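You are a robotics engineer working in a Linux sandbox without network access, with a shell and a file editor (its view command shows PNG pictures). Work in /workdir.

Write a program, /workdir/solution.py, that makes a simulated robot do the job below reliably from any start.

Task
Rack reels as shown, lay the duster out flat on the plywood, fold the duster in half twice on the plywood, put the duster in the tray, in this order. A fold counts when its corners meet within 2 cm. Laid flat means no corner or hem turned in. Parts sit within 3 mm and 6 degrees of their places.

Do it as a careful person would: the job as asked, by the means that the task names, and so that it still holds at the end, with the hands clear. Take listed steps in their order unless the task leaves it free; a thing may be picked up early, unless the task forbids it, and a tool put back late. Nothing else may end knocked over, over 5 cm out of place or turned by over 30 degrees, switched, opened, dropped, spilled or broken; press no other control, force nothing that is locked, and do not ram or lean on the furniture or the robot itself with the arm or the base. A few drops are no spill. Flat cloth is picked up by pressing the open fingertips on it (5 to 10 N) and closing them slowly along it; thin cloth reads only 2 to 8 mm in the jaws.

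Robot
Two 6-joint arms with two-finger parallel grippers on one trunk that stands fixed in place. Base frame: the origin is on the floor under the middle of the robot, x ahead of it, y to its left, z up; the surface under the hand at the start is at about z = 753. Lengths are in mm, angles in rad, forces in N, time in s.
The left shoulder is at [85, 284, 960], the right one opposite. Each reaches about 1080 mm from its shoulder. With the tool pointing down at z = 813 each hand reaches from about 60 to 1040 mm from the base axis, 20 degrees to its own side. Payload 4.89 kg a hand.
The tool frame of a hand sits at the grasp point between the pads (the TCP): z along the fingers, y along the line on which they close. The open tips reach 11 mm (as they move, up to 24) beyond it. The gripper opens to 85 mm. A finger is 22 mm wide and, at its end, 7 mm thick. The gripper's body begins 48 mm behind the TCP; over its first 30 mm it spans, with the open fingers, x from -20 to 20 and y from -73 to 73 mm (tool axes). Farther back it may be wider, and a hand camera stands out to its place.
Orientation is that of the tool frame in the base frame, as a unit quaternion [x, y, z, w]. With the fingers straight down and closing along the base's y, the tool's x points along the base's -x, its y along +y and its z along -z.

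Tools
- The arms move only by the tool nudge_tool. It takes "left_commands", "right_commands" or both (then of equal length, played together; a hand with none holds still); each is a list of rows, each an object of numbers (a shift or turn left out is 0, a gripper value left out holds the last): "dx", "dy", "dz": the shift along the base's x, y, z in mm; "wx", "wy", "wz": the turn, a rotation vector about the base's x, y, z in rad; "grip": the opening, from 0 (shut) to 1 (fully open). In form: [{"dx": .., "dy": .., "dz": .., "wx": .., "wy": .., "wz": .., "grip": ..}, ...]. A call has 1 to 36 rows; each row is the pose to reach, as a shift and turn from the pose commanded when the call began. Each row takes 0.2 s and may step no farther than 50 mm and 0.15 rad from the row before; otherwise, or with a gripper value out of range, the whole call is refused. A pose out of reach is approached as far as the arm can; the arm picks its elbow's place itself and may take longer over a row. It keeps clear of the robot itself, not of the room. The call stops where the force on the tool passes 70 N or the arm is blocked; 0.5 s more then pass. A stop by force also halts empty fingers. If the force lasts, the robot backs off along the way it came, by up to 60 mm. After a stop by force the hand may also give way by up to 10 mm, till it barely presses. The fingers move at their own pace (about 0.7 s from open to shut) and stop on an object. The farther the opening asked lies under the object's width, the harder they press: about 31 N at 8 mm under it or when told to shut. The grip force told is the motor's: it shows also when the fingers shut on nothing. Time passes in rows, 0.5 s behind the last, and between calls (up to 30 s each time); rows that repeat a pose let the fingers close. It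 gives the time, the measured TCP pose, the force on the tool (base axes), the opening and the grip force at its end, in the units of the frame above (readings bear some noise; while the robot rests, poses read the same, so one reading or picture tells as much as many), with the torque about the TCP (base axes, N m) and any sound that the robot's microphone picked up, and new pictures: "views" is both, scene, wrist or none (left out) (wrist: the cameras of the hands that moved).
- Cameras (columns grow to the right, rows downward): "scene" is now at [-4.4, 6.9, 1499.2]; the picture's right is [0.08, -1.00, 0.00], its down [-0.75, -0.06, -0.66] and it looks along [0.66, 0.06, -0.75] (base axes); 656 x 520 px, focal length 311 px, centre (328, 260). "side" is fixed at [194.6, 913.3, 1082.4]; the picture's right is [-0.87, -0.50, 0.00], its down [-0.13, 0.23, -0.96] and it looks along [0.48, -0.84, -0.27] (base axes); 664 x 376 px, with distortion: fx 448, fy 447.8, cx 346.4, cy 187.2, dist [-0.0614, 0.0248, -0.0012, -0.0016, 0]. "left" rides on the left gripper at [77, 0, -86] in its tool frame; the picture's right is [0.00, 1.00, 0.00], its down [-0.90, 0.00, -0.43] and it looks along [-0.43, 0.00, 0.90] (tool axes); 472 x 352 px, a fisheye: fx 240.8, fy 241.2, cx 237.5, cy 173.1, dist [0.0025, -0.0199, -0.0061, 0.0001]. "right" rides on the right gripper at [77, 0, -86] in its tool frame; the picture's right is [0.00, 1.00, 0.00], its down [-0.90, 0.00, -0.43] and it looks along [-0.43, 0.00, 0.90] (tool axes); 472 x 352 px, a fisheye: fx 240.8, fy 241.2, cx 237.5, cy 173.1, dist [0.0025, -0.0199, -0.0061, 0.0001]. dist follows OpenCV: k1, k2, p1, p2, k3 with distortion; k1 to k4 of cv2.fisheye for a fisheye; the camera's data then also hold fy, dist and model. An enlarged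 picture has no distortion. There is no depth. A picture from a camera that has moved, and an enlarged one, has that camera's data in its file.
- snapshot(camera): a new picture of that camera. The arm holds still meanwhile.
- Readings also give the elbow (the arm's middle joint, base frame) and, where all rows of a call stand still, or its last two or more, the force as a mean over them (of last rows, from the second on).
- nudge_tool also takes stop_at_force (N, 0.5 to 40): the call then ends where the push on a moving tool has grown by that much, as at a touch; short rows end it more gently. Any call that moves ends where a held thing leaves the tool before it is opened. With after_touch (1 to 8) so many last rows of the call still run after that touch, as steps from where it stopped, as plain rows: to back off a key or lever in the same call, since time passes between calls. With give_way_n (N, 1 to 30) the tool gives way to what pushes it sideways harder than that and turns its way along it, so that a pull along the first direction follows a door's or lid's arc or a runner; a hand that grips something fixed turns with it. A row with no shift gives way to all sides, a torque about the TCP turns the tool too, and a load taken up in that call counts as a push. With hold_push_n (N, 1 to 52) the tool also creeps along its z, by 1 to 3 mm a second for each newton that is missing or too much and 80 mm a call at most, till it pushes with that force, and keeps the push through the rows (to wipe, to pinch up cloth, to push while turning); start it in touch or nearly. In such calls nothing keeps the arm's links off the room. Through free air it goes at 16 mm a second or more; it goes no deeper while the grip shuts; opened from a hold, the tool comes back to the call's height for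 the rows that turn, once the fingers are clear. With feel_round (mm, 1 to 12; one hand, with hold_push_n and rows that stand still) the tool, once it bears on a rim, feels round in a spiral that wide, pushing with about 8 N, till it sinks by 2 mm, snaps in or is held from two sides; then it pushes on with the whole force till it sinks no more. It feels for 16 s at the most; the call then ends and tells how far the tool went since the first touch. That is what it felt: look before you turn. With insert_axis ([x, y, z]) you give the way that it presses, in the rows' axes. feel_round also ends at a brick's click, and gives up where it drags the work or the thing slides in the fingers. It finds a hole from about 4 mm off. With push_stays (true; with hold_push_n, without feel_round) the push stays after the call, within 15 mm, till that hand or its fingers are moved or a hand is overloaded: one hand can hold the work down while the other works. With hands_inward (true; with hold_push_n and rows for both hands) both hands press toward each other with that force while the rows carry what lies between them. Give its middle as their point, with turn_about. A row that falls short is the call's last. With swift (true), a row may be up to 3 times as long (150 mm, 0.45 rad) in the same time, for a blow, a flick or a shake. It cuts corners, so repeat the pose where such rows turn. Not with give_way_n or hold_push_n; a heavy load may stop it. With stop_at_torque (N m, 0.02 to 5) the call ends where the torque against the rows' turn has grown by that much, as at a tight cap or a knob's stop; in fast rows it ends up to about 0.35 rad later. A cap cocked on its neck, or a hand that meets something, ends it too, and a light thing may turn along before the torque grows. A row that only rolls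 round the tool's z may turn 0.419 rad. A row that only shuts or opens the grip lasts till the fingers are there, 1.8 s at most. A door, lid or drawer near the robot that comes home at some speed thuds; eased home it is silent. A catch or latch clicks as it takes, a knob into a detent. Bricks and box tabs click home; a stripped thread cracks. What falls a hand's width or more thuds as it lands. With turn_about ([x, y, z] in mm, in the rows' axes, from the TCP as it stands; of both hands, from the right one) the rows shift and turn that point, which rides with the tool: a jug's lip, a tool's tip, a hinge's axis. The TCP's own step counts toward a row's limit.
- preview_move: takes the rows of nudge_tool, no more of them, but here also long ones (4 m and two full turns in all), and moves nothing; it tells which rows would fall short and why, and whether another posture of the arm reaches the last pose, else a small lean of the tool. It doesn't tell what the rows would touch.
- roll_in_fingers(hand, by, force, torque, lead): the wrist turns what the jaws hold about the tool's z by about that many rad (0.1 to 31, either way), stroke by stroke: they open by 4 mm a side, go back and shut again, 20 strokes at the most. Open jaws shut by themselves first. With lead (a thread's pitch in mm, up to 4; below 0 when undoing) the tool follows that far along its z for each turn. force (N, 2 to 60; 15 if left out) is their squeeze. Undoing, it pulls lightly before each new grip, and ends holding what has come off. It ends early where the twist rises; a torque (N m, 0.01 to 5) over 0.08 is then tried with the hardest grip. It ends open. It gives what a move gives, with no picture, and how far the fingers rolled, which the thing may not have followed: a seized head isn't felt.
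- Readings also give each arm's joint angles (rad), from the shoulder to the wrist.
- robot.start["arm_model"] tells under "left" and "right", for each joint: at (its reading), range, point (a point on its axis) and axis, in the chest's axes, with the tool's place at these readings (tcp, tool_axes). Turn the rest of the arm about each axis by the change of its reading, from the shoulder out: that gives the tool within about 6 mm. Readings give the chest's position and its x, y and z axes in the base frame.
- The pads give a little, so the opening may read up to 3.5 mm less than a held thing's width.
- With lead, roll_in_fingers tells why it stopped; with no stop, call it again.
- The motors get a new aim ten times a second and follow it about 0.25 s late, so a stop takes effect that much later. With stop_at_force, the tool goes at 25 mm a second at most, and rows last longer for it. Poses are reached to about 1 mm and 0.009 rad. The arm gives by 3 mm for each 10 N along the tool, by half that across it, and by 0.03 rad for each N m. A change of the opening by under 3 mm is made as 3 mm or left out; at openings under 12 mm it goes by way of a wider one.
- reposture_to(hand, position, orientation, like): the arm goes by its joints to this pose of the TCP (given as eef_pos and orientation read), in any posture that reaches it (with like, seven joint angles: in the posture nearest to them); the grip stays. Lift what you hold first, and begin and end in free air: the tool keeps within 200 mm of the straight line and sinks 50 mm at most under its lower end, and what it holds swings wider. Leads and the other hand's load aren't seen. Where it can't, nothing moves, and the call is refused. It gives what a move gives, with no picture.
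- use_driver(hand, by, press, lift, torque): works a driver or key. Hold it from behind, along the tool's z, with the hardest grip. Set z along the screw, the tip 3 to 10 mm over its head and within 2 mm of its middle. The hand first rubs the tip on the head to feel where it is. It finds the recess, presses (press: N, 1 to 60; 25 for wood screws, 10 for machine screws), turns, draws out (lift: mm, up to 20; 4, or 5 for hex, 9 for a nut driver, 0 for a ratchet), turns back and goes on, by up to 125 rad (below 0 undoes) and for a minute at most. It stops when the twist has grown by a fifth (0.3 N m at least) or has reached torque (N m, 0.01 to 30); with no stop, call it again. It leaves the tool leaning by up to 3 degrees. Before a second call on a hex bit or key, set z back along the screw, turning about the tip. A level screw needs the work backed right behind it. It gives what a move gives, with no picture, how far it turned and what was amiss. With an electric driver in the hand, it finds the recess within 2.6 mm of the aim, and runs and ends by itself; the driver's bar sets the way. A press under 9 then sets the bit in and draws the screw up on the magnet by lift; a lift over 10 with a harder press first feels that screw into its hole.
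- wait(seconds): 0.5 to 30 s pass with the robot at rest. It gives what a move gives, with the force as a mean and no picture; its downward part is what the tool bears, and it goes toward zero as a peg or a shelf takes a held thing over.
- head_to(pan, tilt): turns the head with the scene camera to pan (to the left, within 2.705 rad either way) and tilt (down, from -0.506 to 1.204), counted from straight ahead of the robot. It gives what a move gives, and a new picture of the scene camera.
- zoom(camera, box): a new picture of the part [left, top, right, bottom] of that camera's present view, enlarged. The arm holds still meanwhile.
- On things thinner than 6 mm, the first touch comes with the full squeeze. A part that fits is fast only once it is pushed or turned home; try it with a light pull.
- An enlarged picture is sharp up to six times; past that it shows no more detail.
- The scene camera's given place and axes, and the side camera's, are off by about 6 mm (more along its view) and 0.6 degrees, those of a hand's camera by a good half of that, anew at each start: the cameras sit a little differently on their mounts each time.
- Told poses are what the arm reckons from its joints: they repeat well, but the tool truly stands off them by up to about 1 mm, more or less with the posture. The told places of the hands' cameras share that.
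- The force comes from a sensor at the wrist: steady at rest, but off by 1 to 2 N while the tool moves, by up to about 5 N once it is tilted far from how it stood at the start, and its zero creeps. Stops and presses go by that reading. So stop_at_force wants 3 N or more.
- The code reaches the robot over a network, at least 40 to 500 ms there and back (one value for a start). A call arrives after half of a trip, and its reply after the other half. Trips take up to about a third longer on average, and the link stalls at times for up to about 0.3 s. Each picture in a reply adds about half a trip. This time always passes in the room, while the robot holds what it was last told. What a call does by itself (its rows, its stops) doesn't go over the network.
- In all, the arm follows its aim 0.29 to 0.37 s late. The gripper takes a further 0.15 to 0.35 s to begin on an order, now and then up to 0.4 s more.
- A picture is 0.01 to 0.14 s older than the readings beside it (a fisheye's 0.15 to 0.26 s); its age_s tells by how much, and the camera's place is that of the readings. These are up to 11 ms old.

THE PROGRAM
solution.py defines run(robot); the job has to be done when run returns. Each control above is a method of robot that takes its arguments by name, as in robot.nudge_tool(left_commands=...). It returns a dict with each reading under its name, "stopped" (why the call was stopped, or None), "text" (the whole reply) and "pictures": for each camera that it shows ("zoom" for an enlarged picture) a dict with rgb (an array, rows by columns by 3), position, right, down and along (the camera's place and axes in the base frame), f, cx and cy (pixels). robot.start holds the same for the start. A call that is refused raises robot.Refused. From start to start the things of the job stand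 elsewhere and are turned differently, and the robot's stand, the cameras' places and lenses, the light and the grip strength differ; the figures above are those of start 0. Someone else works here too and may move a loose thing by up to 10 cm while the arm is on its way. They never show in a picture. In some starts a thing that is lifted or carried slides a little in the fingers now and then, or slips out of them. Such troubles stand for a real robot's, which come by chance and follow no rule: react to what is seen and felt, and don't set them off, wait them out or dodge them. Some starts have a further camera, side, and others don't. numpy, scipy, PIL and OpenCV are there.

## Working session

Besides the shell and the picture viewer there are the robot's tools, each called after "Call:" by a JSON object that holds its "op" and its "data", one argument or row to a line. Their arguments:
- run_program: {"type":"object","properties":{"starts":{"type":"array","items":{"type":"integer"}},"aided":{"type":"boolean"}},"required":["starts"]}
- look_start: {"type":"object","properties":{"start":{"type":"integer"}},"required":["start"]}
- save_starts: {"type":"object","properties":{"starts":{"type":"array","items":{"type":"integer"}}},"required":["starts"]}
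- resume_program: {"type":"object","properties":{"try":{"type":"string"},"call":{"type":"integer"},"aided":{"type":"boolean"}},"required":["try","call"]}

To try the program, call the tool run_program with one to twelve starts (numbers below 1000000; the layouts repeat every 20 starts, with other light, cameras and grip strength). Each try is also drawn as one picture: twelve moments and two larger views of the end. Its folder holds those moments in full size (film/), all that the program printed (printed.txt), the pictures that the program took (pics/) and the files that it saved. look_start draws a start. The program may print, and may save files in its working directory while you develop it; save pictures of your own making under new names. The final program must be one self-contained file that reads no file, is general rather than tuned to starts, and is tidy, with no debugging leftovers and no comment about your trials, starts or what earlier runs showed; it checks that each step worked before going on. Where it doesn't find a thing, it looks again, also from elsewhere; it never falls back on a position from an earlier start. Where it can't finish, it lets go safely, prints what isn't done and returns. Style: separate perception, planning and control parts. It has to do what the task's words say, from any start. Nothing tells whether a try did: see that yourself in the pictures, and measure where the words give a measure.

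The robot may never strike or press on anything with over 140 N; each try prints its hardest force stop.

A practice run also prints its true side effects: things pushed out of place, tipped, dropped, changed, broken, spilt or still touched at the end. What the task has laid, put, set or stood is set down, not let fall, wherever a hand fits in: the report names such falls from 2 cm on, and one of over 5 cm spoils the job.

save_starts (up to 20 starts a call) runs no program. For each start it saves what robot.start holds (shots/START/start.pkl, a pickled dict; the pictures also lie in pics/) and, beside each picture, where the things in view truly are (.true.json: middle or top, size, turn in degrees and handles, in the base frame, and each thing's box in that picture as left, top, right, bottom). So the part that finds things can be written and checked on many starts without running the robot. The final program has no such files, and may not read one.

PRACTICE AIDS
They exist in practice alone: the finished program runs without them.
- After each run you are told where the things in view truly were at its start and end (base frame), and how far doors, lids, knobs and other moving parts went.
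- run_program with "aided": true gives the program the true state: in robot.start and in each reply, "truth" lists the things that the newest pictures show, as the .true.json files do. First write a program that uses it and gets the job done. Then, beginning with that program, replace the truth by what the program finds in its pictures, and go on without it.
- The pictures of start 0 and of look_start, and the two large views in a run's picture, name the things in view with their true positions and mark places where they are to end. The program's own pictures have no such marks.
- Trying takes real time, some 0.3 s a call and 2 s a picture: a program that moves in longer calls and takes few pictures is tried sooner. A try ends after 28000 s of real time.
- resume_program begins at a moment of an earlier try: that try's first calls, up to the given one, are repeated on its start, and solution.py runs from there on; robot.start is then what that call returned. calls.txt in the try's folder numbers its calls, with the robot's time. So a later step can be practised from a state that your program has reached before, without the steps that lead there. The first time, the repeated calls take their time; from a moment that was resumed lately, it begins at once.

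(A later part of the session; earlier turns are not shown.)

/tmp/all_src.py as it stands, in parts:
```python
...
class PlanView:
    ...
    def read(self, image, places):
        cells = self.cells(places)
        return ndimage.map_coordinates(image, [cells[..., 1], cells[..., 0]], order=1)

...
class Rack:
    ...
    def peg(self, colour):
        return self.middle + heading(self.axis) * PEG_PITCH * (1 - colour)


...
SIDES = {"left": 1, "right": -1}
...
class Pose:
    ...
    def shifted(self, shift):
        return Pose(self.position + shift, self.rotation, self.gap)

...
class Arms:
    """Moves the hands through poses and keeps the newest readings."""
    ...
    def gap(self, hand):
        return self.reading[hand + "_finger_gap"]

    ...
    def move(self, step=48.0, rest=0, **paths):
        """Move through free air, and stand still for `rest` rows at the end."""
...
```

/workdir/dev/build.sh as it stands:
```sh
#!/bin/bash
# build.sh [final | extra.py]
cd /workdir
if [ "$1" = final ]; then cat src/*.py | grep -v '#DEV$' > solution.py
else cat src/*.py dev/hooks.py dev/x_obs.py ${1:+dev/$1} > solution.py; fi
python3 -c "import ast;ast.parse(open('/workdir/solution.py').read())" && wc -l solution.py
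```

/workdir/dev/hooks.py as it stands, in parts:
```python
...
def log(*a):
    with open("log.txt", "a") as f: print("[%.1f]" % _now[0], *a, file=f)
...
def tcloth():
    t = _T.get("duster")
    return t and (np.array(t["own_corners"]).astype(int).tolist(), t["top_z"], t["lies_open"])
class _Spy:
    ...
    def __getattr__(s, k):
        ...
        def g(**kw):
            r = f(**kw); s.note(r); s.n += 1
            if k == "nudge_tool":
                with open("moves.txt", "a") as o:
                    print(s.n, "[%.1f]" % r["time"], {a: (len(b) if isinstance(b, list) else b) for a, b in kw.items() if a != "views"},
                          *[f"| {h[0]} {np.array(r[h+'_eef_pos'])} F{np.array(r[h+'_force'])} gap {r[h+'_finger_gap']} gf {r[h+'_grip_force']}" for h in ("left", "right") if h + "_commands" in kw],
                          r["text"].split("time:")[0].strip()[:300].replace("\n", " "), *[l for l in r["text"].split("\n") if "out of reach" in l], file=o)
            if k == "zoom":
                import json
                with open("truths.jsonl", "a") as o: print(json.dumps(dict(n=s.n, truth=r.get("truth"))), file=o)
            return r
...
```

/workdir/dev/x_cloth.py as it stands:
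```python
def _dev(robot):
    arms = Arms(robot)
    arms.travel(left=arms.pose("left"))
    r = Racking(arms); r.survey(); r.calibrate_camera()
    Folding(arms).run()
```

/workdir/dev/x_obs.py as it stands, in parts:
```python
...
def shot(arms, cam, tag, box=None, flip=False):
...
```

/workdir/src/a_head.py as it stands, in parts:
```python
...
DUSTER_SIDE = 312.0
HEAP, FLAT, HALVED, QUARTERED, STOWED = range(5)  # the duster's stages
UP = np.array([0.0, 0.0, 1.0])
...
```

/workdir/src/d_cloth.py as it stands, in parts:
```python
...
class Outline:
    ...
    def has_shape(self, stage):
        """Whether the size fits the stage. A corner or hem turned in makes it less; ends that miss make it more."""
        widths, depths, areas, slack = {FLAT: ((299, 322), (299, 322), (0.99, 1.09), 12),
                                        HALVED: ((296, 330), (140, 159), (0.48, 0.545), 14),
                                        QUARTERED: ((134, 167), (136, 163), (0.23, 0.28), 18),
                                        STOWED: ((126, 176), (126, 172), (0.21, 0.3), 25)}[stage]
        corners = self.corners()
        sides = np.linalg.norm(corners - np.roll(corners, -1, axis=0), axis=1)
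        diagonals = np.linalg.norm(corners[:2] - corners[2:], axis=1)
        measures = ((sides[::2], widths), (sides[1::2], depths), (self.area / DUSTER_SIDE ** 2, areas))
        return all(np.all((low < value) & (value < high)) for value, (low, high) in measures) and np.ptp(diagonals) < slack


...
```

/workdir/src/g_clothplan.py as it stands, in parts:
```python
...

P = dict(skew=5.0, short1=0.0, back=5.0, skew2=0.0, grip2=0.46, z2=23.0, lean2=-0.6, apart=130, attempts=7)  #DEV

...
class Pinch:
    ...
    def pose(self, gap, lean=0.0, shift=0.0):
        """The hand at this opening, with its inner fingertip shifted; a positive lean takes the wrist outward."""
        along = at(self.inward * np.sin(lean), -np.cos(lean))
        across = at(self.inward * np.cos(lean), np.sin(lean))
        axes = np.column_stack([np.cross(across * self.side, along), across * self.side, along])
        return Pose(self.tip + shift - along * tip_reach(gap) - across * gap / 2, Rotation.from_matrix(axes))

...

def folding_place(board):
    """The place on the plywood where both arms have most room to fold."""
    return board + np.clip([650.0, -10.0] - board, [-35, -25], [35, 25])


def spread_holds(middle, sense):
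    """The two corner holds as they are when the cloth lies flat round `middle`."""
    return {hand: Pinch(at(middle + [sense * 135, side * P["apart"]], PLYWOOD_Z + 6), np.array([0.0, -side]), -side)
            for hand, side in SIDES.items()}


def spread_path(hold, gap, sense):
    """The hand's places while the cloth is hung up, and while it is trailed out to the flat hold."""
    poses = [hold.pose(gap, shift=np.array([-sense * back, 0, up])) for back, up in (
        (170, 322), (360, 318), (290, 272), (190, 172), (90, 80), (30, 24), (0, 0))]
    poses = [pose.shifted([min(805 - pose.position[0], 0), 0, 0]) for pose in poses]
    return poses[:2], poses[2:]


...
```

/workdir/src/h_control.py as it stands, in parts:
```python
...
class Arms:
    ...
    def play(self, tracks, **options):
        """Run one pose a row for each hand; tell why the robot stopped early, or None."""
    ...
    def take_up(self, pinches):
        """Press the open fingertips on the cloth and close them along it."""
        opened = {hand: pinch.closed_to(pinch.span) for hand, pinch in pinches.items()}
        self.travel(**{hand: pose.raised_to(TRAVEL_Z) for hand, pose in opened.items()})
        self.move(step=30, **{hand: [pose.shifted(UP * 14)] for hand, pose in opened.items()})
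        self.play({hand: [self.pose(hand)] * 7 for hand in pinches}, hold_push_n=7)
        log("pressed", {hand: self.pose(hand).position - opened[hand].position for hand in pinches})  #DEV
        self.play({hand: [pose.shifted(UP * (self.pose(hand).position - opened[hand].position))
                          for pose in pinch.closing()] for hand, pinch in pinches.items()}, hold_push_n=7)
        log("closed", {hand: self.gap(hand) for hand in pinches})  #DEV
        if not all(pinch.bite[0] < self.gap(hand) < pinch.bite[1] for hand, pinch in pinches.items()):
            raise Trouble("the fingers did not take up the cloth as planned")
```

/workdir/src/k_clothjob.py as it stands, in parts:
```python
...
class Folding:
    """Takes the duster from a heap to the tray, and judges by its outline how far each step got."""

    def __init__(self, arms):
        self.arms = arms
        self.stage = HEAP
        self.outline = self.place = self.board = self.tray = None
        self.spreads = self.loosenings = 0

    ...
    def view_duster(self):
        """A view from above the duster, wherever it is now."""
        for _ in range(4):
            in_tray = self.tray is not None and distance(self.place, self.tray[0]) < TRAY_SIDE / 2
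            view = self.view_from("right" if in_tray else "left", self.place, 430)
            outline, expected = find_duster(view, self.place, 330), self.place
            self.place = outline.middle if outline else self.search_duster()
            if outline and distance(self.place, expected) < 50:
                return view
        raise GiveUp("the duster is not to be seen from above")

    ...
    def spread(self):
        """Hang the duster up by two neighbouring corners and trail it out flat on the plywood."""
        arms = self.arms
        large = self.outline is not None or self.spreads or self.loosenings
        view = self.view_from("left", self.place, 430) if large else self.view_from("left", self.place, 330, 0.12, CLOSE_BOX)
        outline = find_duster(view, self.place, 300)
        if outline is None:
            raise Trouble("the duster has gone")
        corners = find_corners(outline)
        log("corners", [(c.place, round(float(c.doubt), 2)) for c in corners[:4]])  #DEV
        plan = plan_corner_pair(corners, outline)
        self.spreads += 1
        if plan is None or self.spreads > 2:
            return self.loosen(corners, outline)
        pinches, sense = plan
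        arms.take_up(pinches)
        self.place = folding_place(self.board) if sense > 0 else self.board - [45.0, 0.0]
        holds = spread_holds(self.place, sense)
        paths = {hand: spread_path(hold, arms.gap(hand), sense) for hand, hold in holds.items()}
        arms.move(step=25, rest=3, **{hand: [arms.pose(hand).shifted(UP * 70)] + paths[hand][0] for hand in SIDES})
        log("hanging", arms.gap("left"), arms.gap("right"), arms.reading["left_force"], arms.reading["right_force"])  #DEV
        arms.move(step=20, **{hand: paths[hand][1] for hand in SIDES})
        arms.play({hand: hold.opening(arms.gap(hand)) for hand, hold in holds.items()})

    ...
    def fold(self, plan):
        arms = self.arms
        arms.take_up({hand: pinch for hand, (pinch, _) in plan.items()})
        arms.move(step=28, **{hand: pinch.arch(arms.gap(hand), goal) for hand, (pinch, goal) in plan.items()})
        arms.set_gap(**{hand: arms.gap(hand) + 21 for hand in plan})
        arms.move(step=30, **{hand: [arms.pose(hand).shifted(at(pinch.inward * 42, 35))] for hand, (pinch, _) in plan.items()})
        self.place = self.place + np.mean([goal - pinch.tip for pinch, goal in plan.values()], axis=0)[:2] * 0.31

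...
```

View /tmp/m.png

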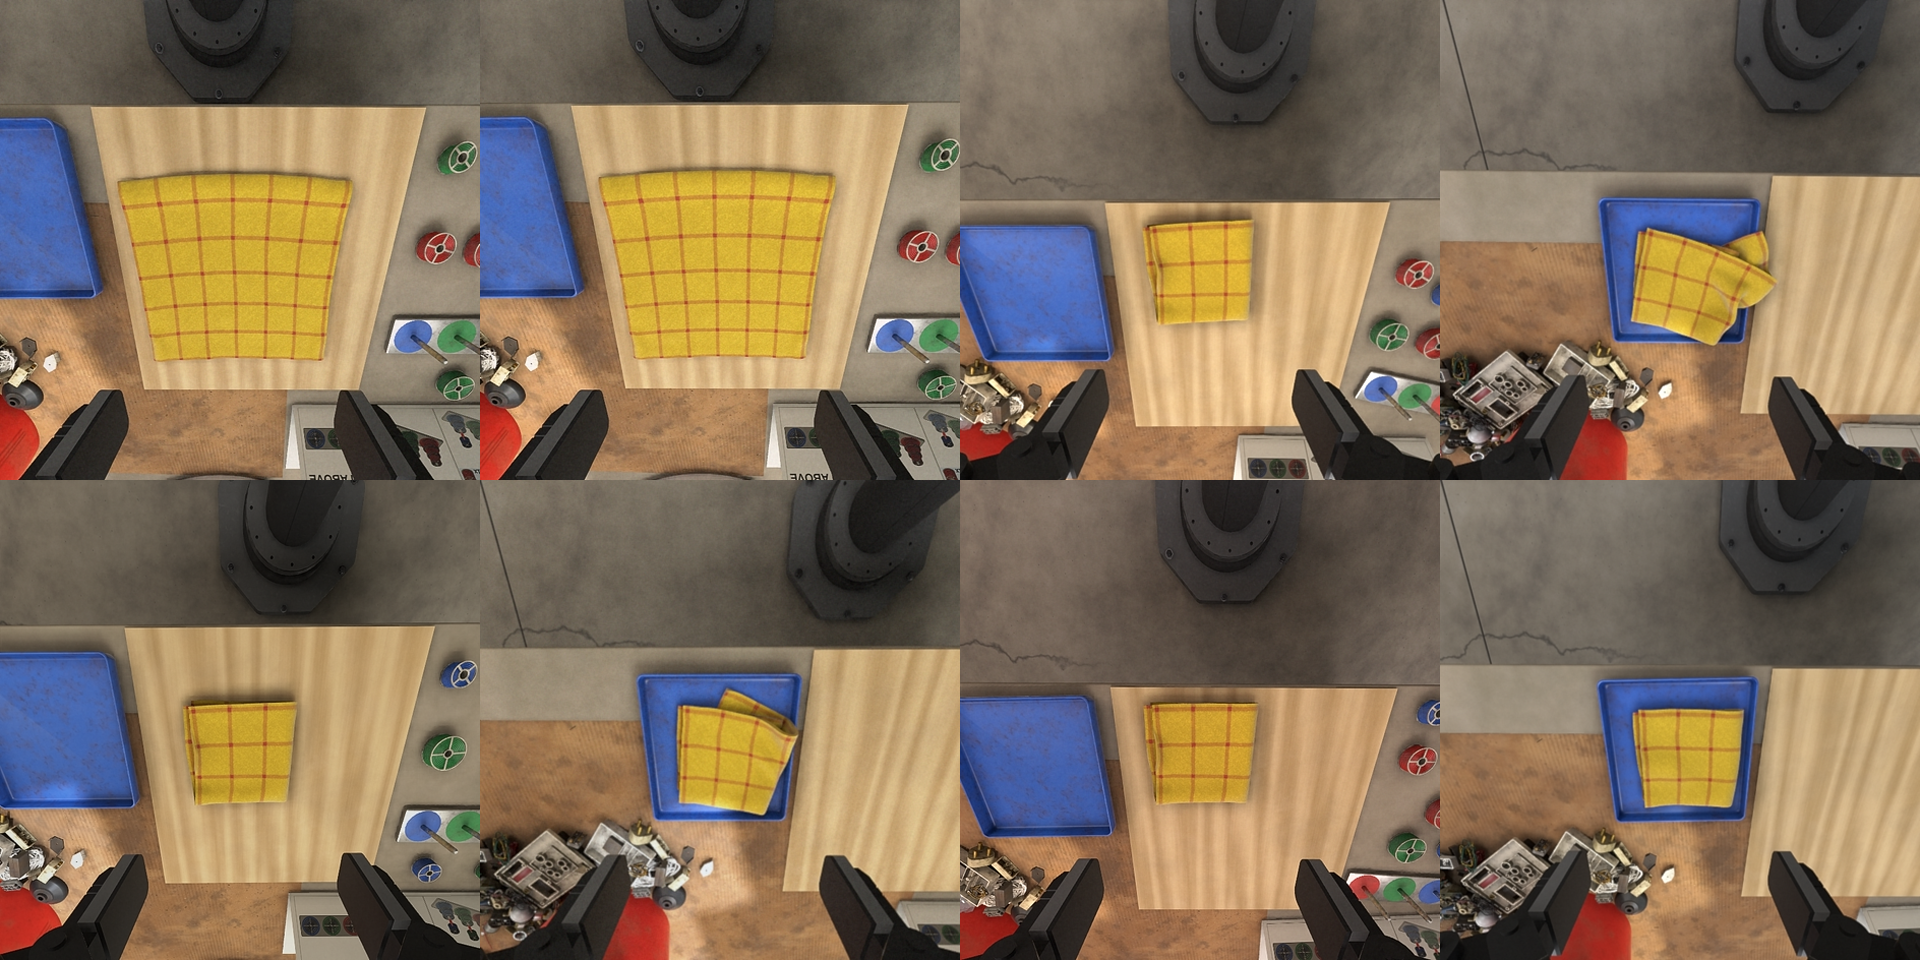

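```bash
cd /workdir && sed -n 14,32p runs/023_start4/moves.txt | sed 's/_commands//g' | cut -c1-230; cat > dev/x_t.py <<'E'
def _dev(robot):
    arms = Arms(robot)
    middle = folding_place(np.array([655., 90])); sense = 1
    holds = spread_holds(middle, sense)
    paths = {hand: spread_path(hold, arms.gap(hand), sense) for hand, hold in holds.items()}
    robot.head_to(pan=0.1, tilt=0.85)
    def see(tag):
        shot(arms, "scene", tag, [180, 100, 480, 400]); log(tag, tcloth())
    see("start")
    arms.move(step=25, **{hand: [arms.pose(hand).shifted(UP * 70)] + paths[hand][0][:1] for hand in SIDES}); see("up")
    arms.move(step=25, rest=3, **{hand: paths[hand][0][1:] for hand in SIDES}); see("back")
    for k in range(5):
        arms.move(step=20, **{hand: paths[hand][1][k:k + 1] for hand in SIDES}); see(str(k))
E
dev/build.sh x_t.py
```

```text
22 [67.9] {'left': 27, 'right': 27} | l [ 425.1  197.5 1097.2] F[ 0.9 -0.5 -0.3] gap 5.4 gf 3.8 | r [ 423.5  -68.6 1096.1] F[ 0.4 -0.4 -0.3] gap 6.1 gf 5.1 
23 [74.5] {'left': 27, 'right': 27} | l [784.8 197.3 783.3] F[-0.6 -0.3 -0.4] gap 5.4 gf 4.6 | r [785.  -69.5 782.9] F[ 0.3 -0.2  0.2] gap 6.1 gf 5.1 
24 [77.2] {'left': 8, 'right': 8} | l [785.1 224.3 836.7] F[-0.3 -1.1 -0.2] gap 30.9 gf 0.0 | r [785.1 -96.6 837.5] F[-0.3 -0.3 -0.8] gap 30.9 gf 0.1 
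25 [81.7] {'left': 16, 'right': 16} | l [ 619.5   63.8 1094.5] F[ 0.3 -0.2  0.1] gap 85.3 gf 0.1 | r [ 450.  -479.6 1079.6] F[ 0.6 -0.6 -0.4] gap 85.3 gf 0.1 
27 [84.7] {'left': 4, 'right': 4} | l [ 625.2   60.6 1093.8] F[-0.7 -0.1 -0.1] gap 85.3 gf 0.0 | r [ 450.4 -480.  1080.3] F[ 0.6 -0.2 -0.6] gap 85.3 gf 0.2 
29 [90.1] {'left': 13, 'right': 13} | l [786.6 203.  896.1] F[0.3 0.3 0.1] gap 38.4 gf 0.1 | r [787.6 -79.1 895. ] F[ 0.3 -0.5 -0.1] gap 38.1 gf 0.1 
30 [93.0] {'left': 4, 'right': 4} | l [787.1 205.6 791.8] F[ 0.5 -0.3  0.5] gap 38.4 gf 0.1 | r [787.9 -78.8 792.9] F[ 0.3 -0.5 -0.1] gap 38.1 gf 0.1 
31 [95.4] {'left': 7, 'right': 7, 'hold_push_n': 7} | l [787.3 205.4 777.5] F[-0.5 -0.2  8.2] gap 39.1 gf 0.9 | r [788.2 -78.  777.9] F[-1.6  0.2  9. ] gap 38.4 gf 1.3 
32 [98.5] {'left': 10, 'right': 10, 'hold_push_n': 7} | l [787.6 190.1 779.4] F[-1.3  2.3  6.9] gap 6.8 gf 6.2 | r [787.2 -64.8 779.8] F[ 1.3 -2.7  7.1] gap 6.5 gf 3.4 
33 [105.1] {'left': 27, 'right': 27} | l [ 424.6  196.5 1097. ] F[ 0.5 -0.6 -0.6] gap 6.1 gf 4.3 | r [ 424.1  -69.4 1097.6] F[ 0.5 -0.1 -0.4] gap 6.5 gf 2.6 
34 [111.5] {'left': 27, 'right': 27} | l [785.2 197.2 782.6] F[ 0.3 -0.3 -0.3] gap 6.1 gf 4.5 | r [785.5 -68.9 783. ] F[-0.2 -0.2  0.3] gap 6.1 gf 3.0 
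35 [114.2] {'left': 8, 'right': 8} | l [784.9 224.7 837.4] F[-0.3 -0.5 -0.9] gap 31.3 gf 0.0 | r [784.7 -97.2 836.4] F[ 0.3 -0.2 -0.1] gap 31.3 gf 0.1 
36 [118.5] {'left': 16, 'right': 16} | l [ 618.8   63.8 1094.1] F[ 0.2  0.2 -0.4] gap 85.3 gf 0.0 | r [ 449.9 -479.7 1080.6] F[ 0.9 -0.2 -0.3] gap 85.3 gf 0.1 
38 [121.5] {'left': 4, 'right': 4} | l [ 623.2   62.  1094.4] F[-0.4  0.4  0.1] gap 85.3 gf 0.2 | r [ 449.9 -479.5 1080.6] F[ 0.7 -0.5 -0.5] gap 85.3 gf 0.0 
40 [125.1] {'left': 8, 'right': 8} | l [793.  205.6 894. ] F[0.3 0.5 0.1] gap 48.3 gf 0.0 | r [ 449.6 -480.2 1079.9] F[ 0.3 -0.3 -0.4] gap 85.3 gf 0.1 
41 [127.0] {'left': 4} | l [791.3 205.5 794.4] F[-0.2  0.5 -0.4] gap 48.3 gf 0.1 
42 [129.4] {'left': 7, 'hold_push_n': 7} | l [791.5 205.4 776.7] F[-0.7  0.8  3.3] gap 48.3 gf 0.3 
43 [133.6] {'left': 12, 'hold_push_n': 7} | l [780.6 191.8 779.1] F[-0.5  0.2  6.7] gap 4.1 gf 26.3 
44 [139.9] {'left': 26} | l [ 525.3  -10.9 1219.5] F[ 0.4  0.8 -0.8] gap 4.1 gf 26.8 
1359 solution.py
```

Call:
{"op": "resume_program", "data": {
  "try": "023_start4",
  "call": 32,
  "aided": true
}}

```text
start 4: the program ran to its end; ended at 125 s after 16 calls; force stops 0; side effects: duster is still touched; picture: runs/024_start4/film.png
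truly, at the start (base frame, mm): reel rack middle [755.0, 445.0, 795.0], turned -90.0 degrees; large red reel middle [606.0, 436.0, 762.0], turned 66.0 degrees; large green reel middle [855.0, 474.0, 762.0], turned -68.0 degrees; large blue reel middle [650.0, 568.0, 762.0], turned -104.0 degrees; medium red reel middle [604.0, 357.0, 762.0], turned -105.0 degrees; medium green reel middle [569.0, 532.0, 762.0], turned -92.0 degrees; medium blue reel middle [501.0, 456.0, 762.0], turned -111.0 degrees; small red reel middle [576.0, 594.0, 762.0], turned -161.0 degrees; small green reel middle [491.0, 350.0, 762.0], turned -130.0 degrees; small blue reel middle [513.0, 576.0, 762.0], turned 89.0 degrees; duster middle [703.0, 48.0, 771.0], its own corners [[658.0, 71.0, 756.0], [674.0, -30.0, 756.0], [806.0, -53.0, 756.0], [679.0, 180.0, 757.0]], 37% lying open; plywood top [655.0, 90.0, 753.0], turned -90.0 degrees; tray top [566.0, -268.0, 754.0], turned -90.0 degrees; tray middle [566.0, -268.0, 765.0], turned -90.0 degrees
truly, at the end (base frame, mm): reel rack middle [755.0, 445.0, 795.0], turned -90.0 degrees; large red reel middle [606.0, 436.0, 762.0], turned 66.0 degrees; large green reel middle [855.0, 474.0, 762.0], turned -68.0 degrees; large blue reel middle [650.0, 568.0, 762.0], turned -104.0 degrees; medium red reel middle [604.0, 357.0, 762.0], turned -105.0 degrees; medium green reel middle [569.0, 532.0, 762.0], turned -92.0 degrees; medium blue reel middle [501.0, 456.0, 762.0], turned -111.0 degrees; small red reel middle [576.0, 594.0, 762.0], turned -161.0 degrees; small green reel middle [491.0, 350.0, 762.0], turned -130.0 degrees; small blue reel middle [513.0, 576.0, 762.0], turned 89.0 degrees; duster middle [644.0, 64.0, 757.0], its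 own corners [[540.0, 219.0, 756.0], [540.0, -95.0, 756.0], [802.0, -71.0, 760.0], [800.0, 200.0, 762.0]], 89% lying open; plywood top [655.0, 90.0, 753.0], turned -90.0 degrees; tray top [566.0, -268.0, 754.0], turned -90.0 degrees; shard middle [808.0, -276.0, 757.0], turned 147.0 degrees; shard middle [783.0, -316.0, 754.0], turned 168.0 degrees; relay middle [829.0, -333.0, 764.0], turned 136.0 degrees
```

```bash
cd /workdir && grep '(\[\[' runs/024_start4/log.txt | cut -c1-150
```

```text
[100.1] start ([[544, 216, 756], [544, -98, 756], [804, -66, 756], [803, 192, 758]], 771.0, 0.87)
[105.2] up ([[632, 214, 805], [593, -96, 809], [631, -70, 1078], [628, 199, 1079]], 1091.0, 0.19)
[109.2] back ([[422, 216, 804], [386, -94, 808], [443, -70, 1077], [440, 200, 1080]], 1092.0, 0.2)
[112.1] 0 ([[485, 217, 756], [463, -97, 762], [511, -70, 1031], [509, 199, 1033]], 1045.0, 0.21)
[115.7] 1 ([[485, 217, 756], [460, -97, 756], [612, -71, 931], [610, 199, 934]], 946.0, 0.53)
[118.8] 2 ([[485, 217, 756], [481, -96, 756], [712, -70, 838], [709, 200, 842]], 854.0, 0.8)
[121.5] 3 ([[514, 219, 756], [515, -96, 756], [772, -70, 783], [770, 200, 785]], 798.0, 0.88)
[123.8] 4 ([[540, 219, 756], [540, -95, 756], [803, -71, 760], [800, 200, 762]], 774.0, 0.89)
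```

View /workdir/runs/024_start4/sheet.png

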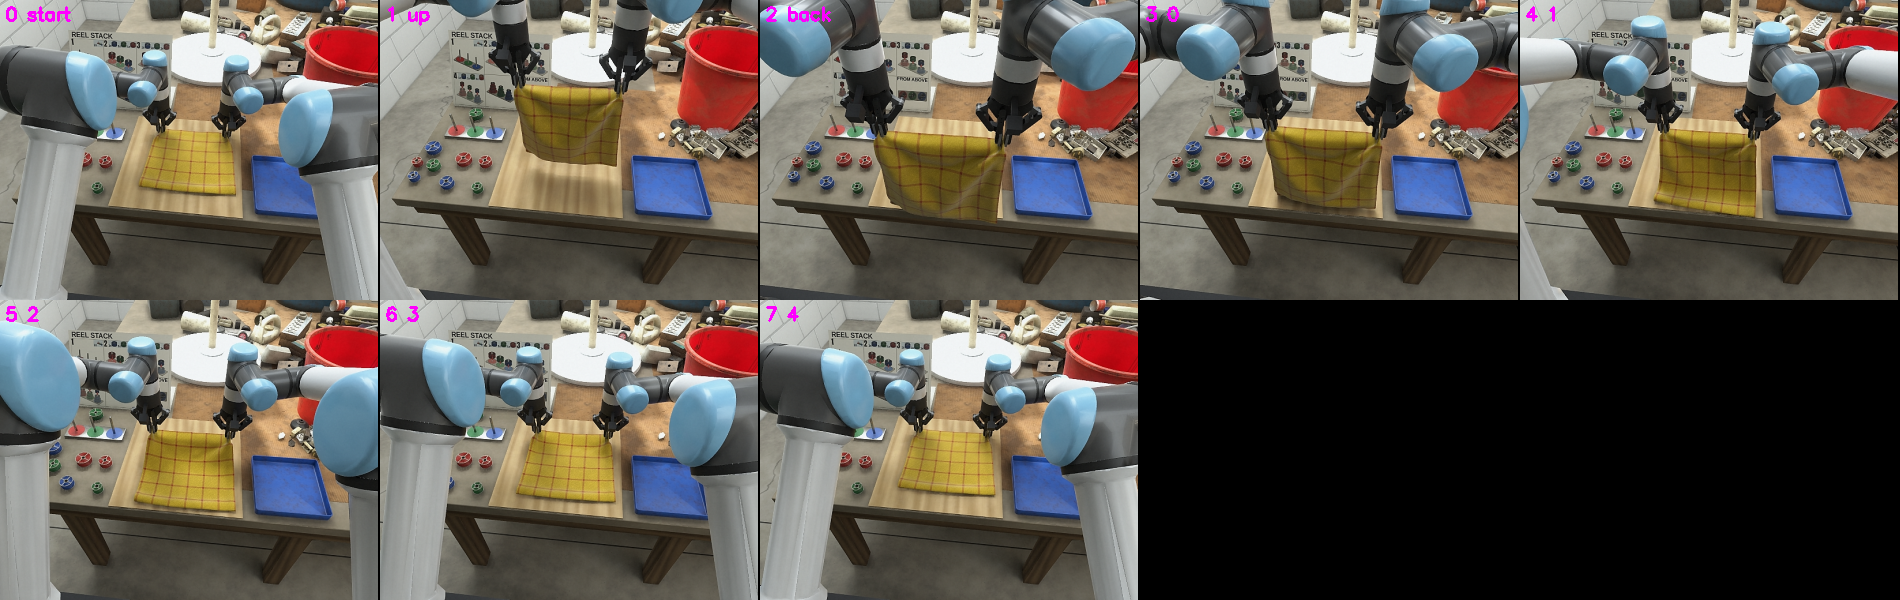

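```bash
cd /workdir && sed -n 1,75p src/c_reels.py | head -90; grep -n "class Rack" -A22 src/c_reels.py
```

```text
# ======================================================================================
# Perception: reels and rack
# ======================================================================================

@dataclass
class Circle:
    centre: np.ndarray
    radius: float
    share: float  # how much of its outline was seen


@dataclass
class Reel:
    colour: int
    size: int
    spokes: float  # the bearing of one of its four spokes
    rim: Circle
    normal: np.ndarray = field(default_factory=UP.copy)

    @property
    def top(self):
        return self.rim.centre

    @property
    def radius(self):
        return REEL_RADII[self.size]


@dataclass
class Rack:
    middle: np.ndarray
    axis: float  # the bearing from the blue peg to the red one
    levels: list  # how many reels each peg carries

    def peg(self, colour):
        return self.middle + heading(self.axis) * PEG_PITCH * (1 - colour)


def reel_name(colour, size):
    return f"{REEL_SIZES[size]} {COLOURS[colour]} reel"


def tint(rgb, colour):
    """How far one colour channel stands out over the other two."""
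    others = np.delete(rgb, colour, axis=-1).max(axis=-1)
    return (rgb[..., colour] - others) / (rgb.mean(axis=-1) + 15)


def whiteness(rgb):
    return rgb.min(axis=-1)


def circle_points(centre, radii, normal=UP, count=72):
    """Points round a centre, as an array of angles by radii; the first angle is along x."""
    first = unit(np.array([1.0, 0, 0]) - normal * normal[0])
    angles = np.arange(count) * 2 * np.pi / count
    ways = np.outer(np.cos(angles), first) + np.outer(np.sin(angles), np.cross(normal, first))
    return centre + ways[:, None, :] * np.asarray(radii, float)[None, :, None]


def rim_ridge(rgb):
    """How much each place along a ray looks like the middle of a reel's bright rim."""
    level = ndimage.gaussian_filter1d(whiteness(rgb), 2.0, axis=1)
    inside, outside = np.roll(level, 9, axis=1), np.roll(level, -9, axis=1)
    return (level - np.maximum((inside + outside) / 2, inside)) / (level.max(axis=1)[:, None] + 15)


def rim_edge(rgb):
    """How much each place along a ray looks like the inner edge of a rim that is seen from close by."""
    level = ndimage.gaussian_filter1d(whiteness(rgb), 1.0, axis=1)
    return (np.roll(level, -2, axis=1) - np.roll(level, 2, axis=1)) / (level.max(axis=1)[:, None] + 15)


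def disc_edge(rgb, colour):
    """How much each place along a ray looks like the edge of a coloured disc."""
30:class Rack:
31-    middle: np.ndarray
32-    axis: float  # the bearing from the blue peg to the red one
33-    levels: list  # how many reels each peg carries
34-
35-    def peg(self, colour):
36-        return self.middle + heading(self.axis) * PEG_PITCH * (1 - colour)
37-
38-
39-def reel_name(colour, size):
40-    return f"{REEL_SIZES[size]} {COLOURS[colour]} reel"
41-
42-
43-def tint(rgb, colour):
44-    """How far one colour channel stands out over the other two."""
45-    others = np.delete(rgb, colour, axis=-1).max(axis=-1)
46-    return (rgb[..., colour] - others) / (rgb.mean(axis=-1) + 15)
47-
48-
49-def whiteness(rgb):
50-    return rgb.min(axis=-1)
51-
52-
```

```bash
cd /workdir && python3 - <<'E'
p='src/g_clothplan.py'; s=open(p).read()
s=s.replace("apart=130, attempts=7)","apart=133, attempts=6)")
s=s.replace('''def folding_place(board):
    """The place on the plywood where both arms have most room to fold."""
    return board + np.clip([650.0, -10.0] - board, [-35, -25], [35, 25])
''','''def folding_place(board, rack):
    """The place on the plywood where both arms have most room to fold."""
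    beside_rack = min(rack.peg(colour)[1] for colour in range(3)) - 240
    return board + np.clip([650.0, min(beside_rack, -10.0)] - board, [-35, -25], [35, 25])
''')
s=s.replace("(170, 322), (360, 318), (290, 272), (190, 172), (90, 80), (30, 24), (0, 0))]","(170, 322), (375, 296), (345, 268), (270, 248), (180, 175), (90, 85), (30, 24), (0, 0))]")
open(p,'w').write(s)
p='src/k_clothjob.py'; s=open(p).read()
s=s.replace("folding_place(self.board)","folding_place(self.board, self.rack)")
s=s.replace('''    def __init__(self, arms):
        self.arms = arms
        self.stage = HEAP''','''    def __init__(self, arms, rack):
        self.arms, self.rack = arms, rack
        self.stage = HEAP''')
open(p,'w').write(s)
p='src/h_control.py'; s=open(p).read()
s=s.replace('''        self.play({hand: [self.pose(hand)] * 7 for hand in pinches}, hold_push_n=7)
''','''        for _ in range(4):
            self.play({hand: [self.pose(hand)] * 7 for hand in pinches}, hold_push_n=7)
            if all(self.reading[hand + "_force"][2] > 4.5 for hand in pinches):
                break
''')
open(p,'w').write(s)
p='src/d_cloth.py'; s=open(p).read()
a=s.index("        widths, depths, areas, slack ="); b=s.index("@dataclass\nclass Corner")
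s=s[:a]+'''        limits = {FLAT: ((294, 324), (299, 322), (429, 452), (0.99, 1.09)),
                  HALVED: ((296, 330), (140, 159), (336, 360), (0.48, 0.545)),
                  QUARTERED: ((134, 167), (136, 163), (198, 225), (0.23, 0.28)),
                  STOWED: ((126, 176), (126, 172), (192, 232), (0.21, 0.29))}[stage]
        corners = self.corners()
        sides = np.linalg.norm(corners - np.roll(corners, -1, axis=0), axis=1)
        diagonals = np.linalg.norm(corners[:2] - corners[2:], axis=1)
        measures = sides[::2], sides[1::2], diagonals, self.area / DUSTER_SIDE ** 2
        return all(np.all((low < value) & (value < high)) for value, (low, high) in zip(measures, limits))


'''+s[b:]
open(p,'w').write(s)
p='dev/x_cloth.py'; s=open(p).read()
s=s.replace("Folding(arms)","Folding(arms, r.rack)")
open(p,'w').write(s)
E
dev/build.sh x_cloth.py
```

```text
1355 solution.py
```

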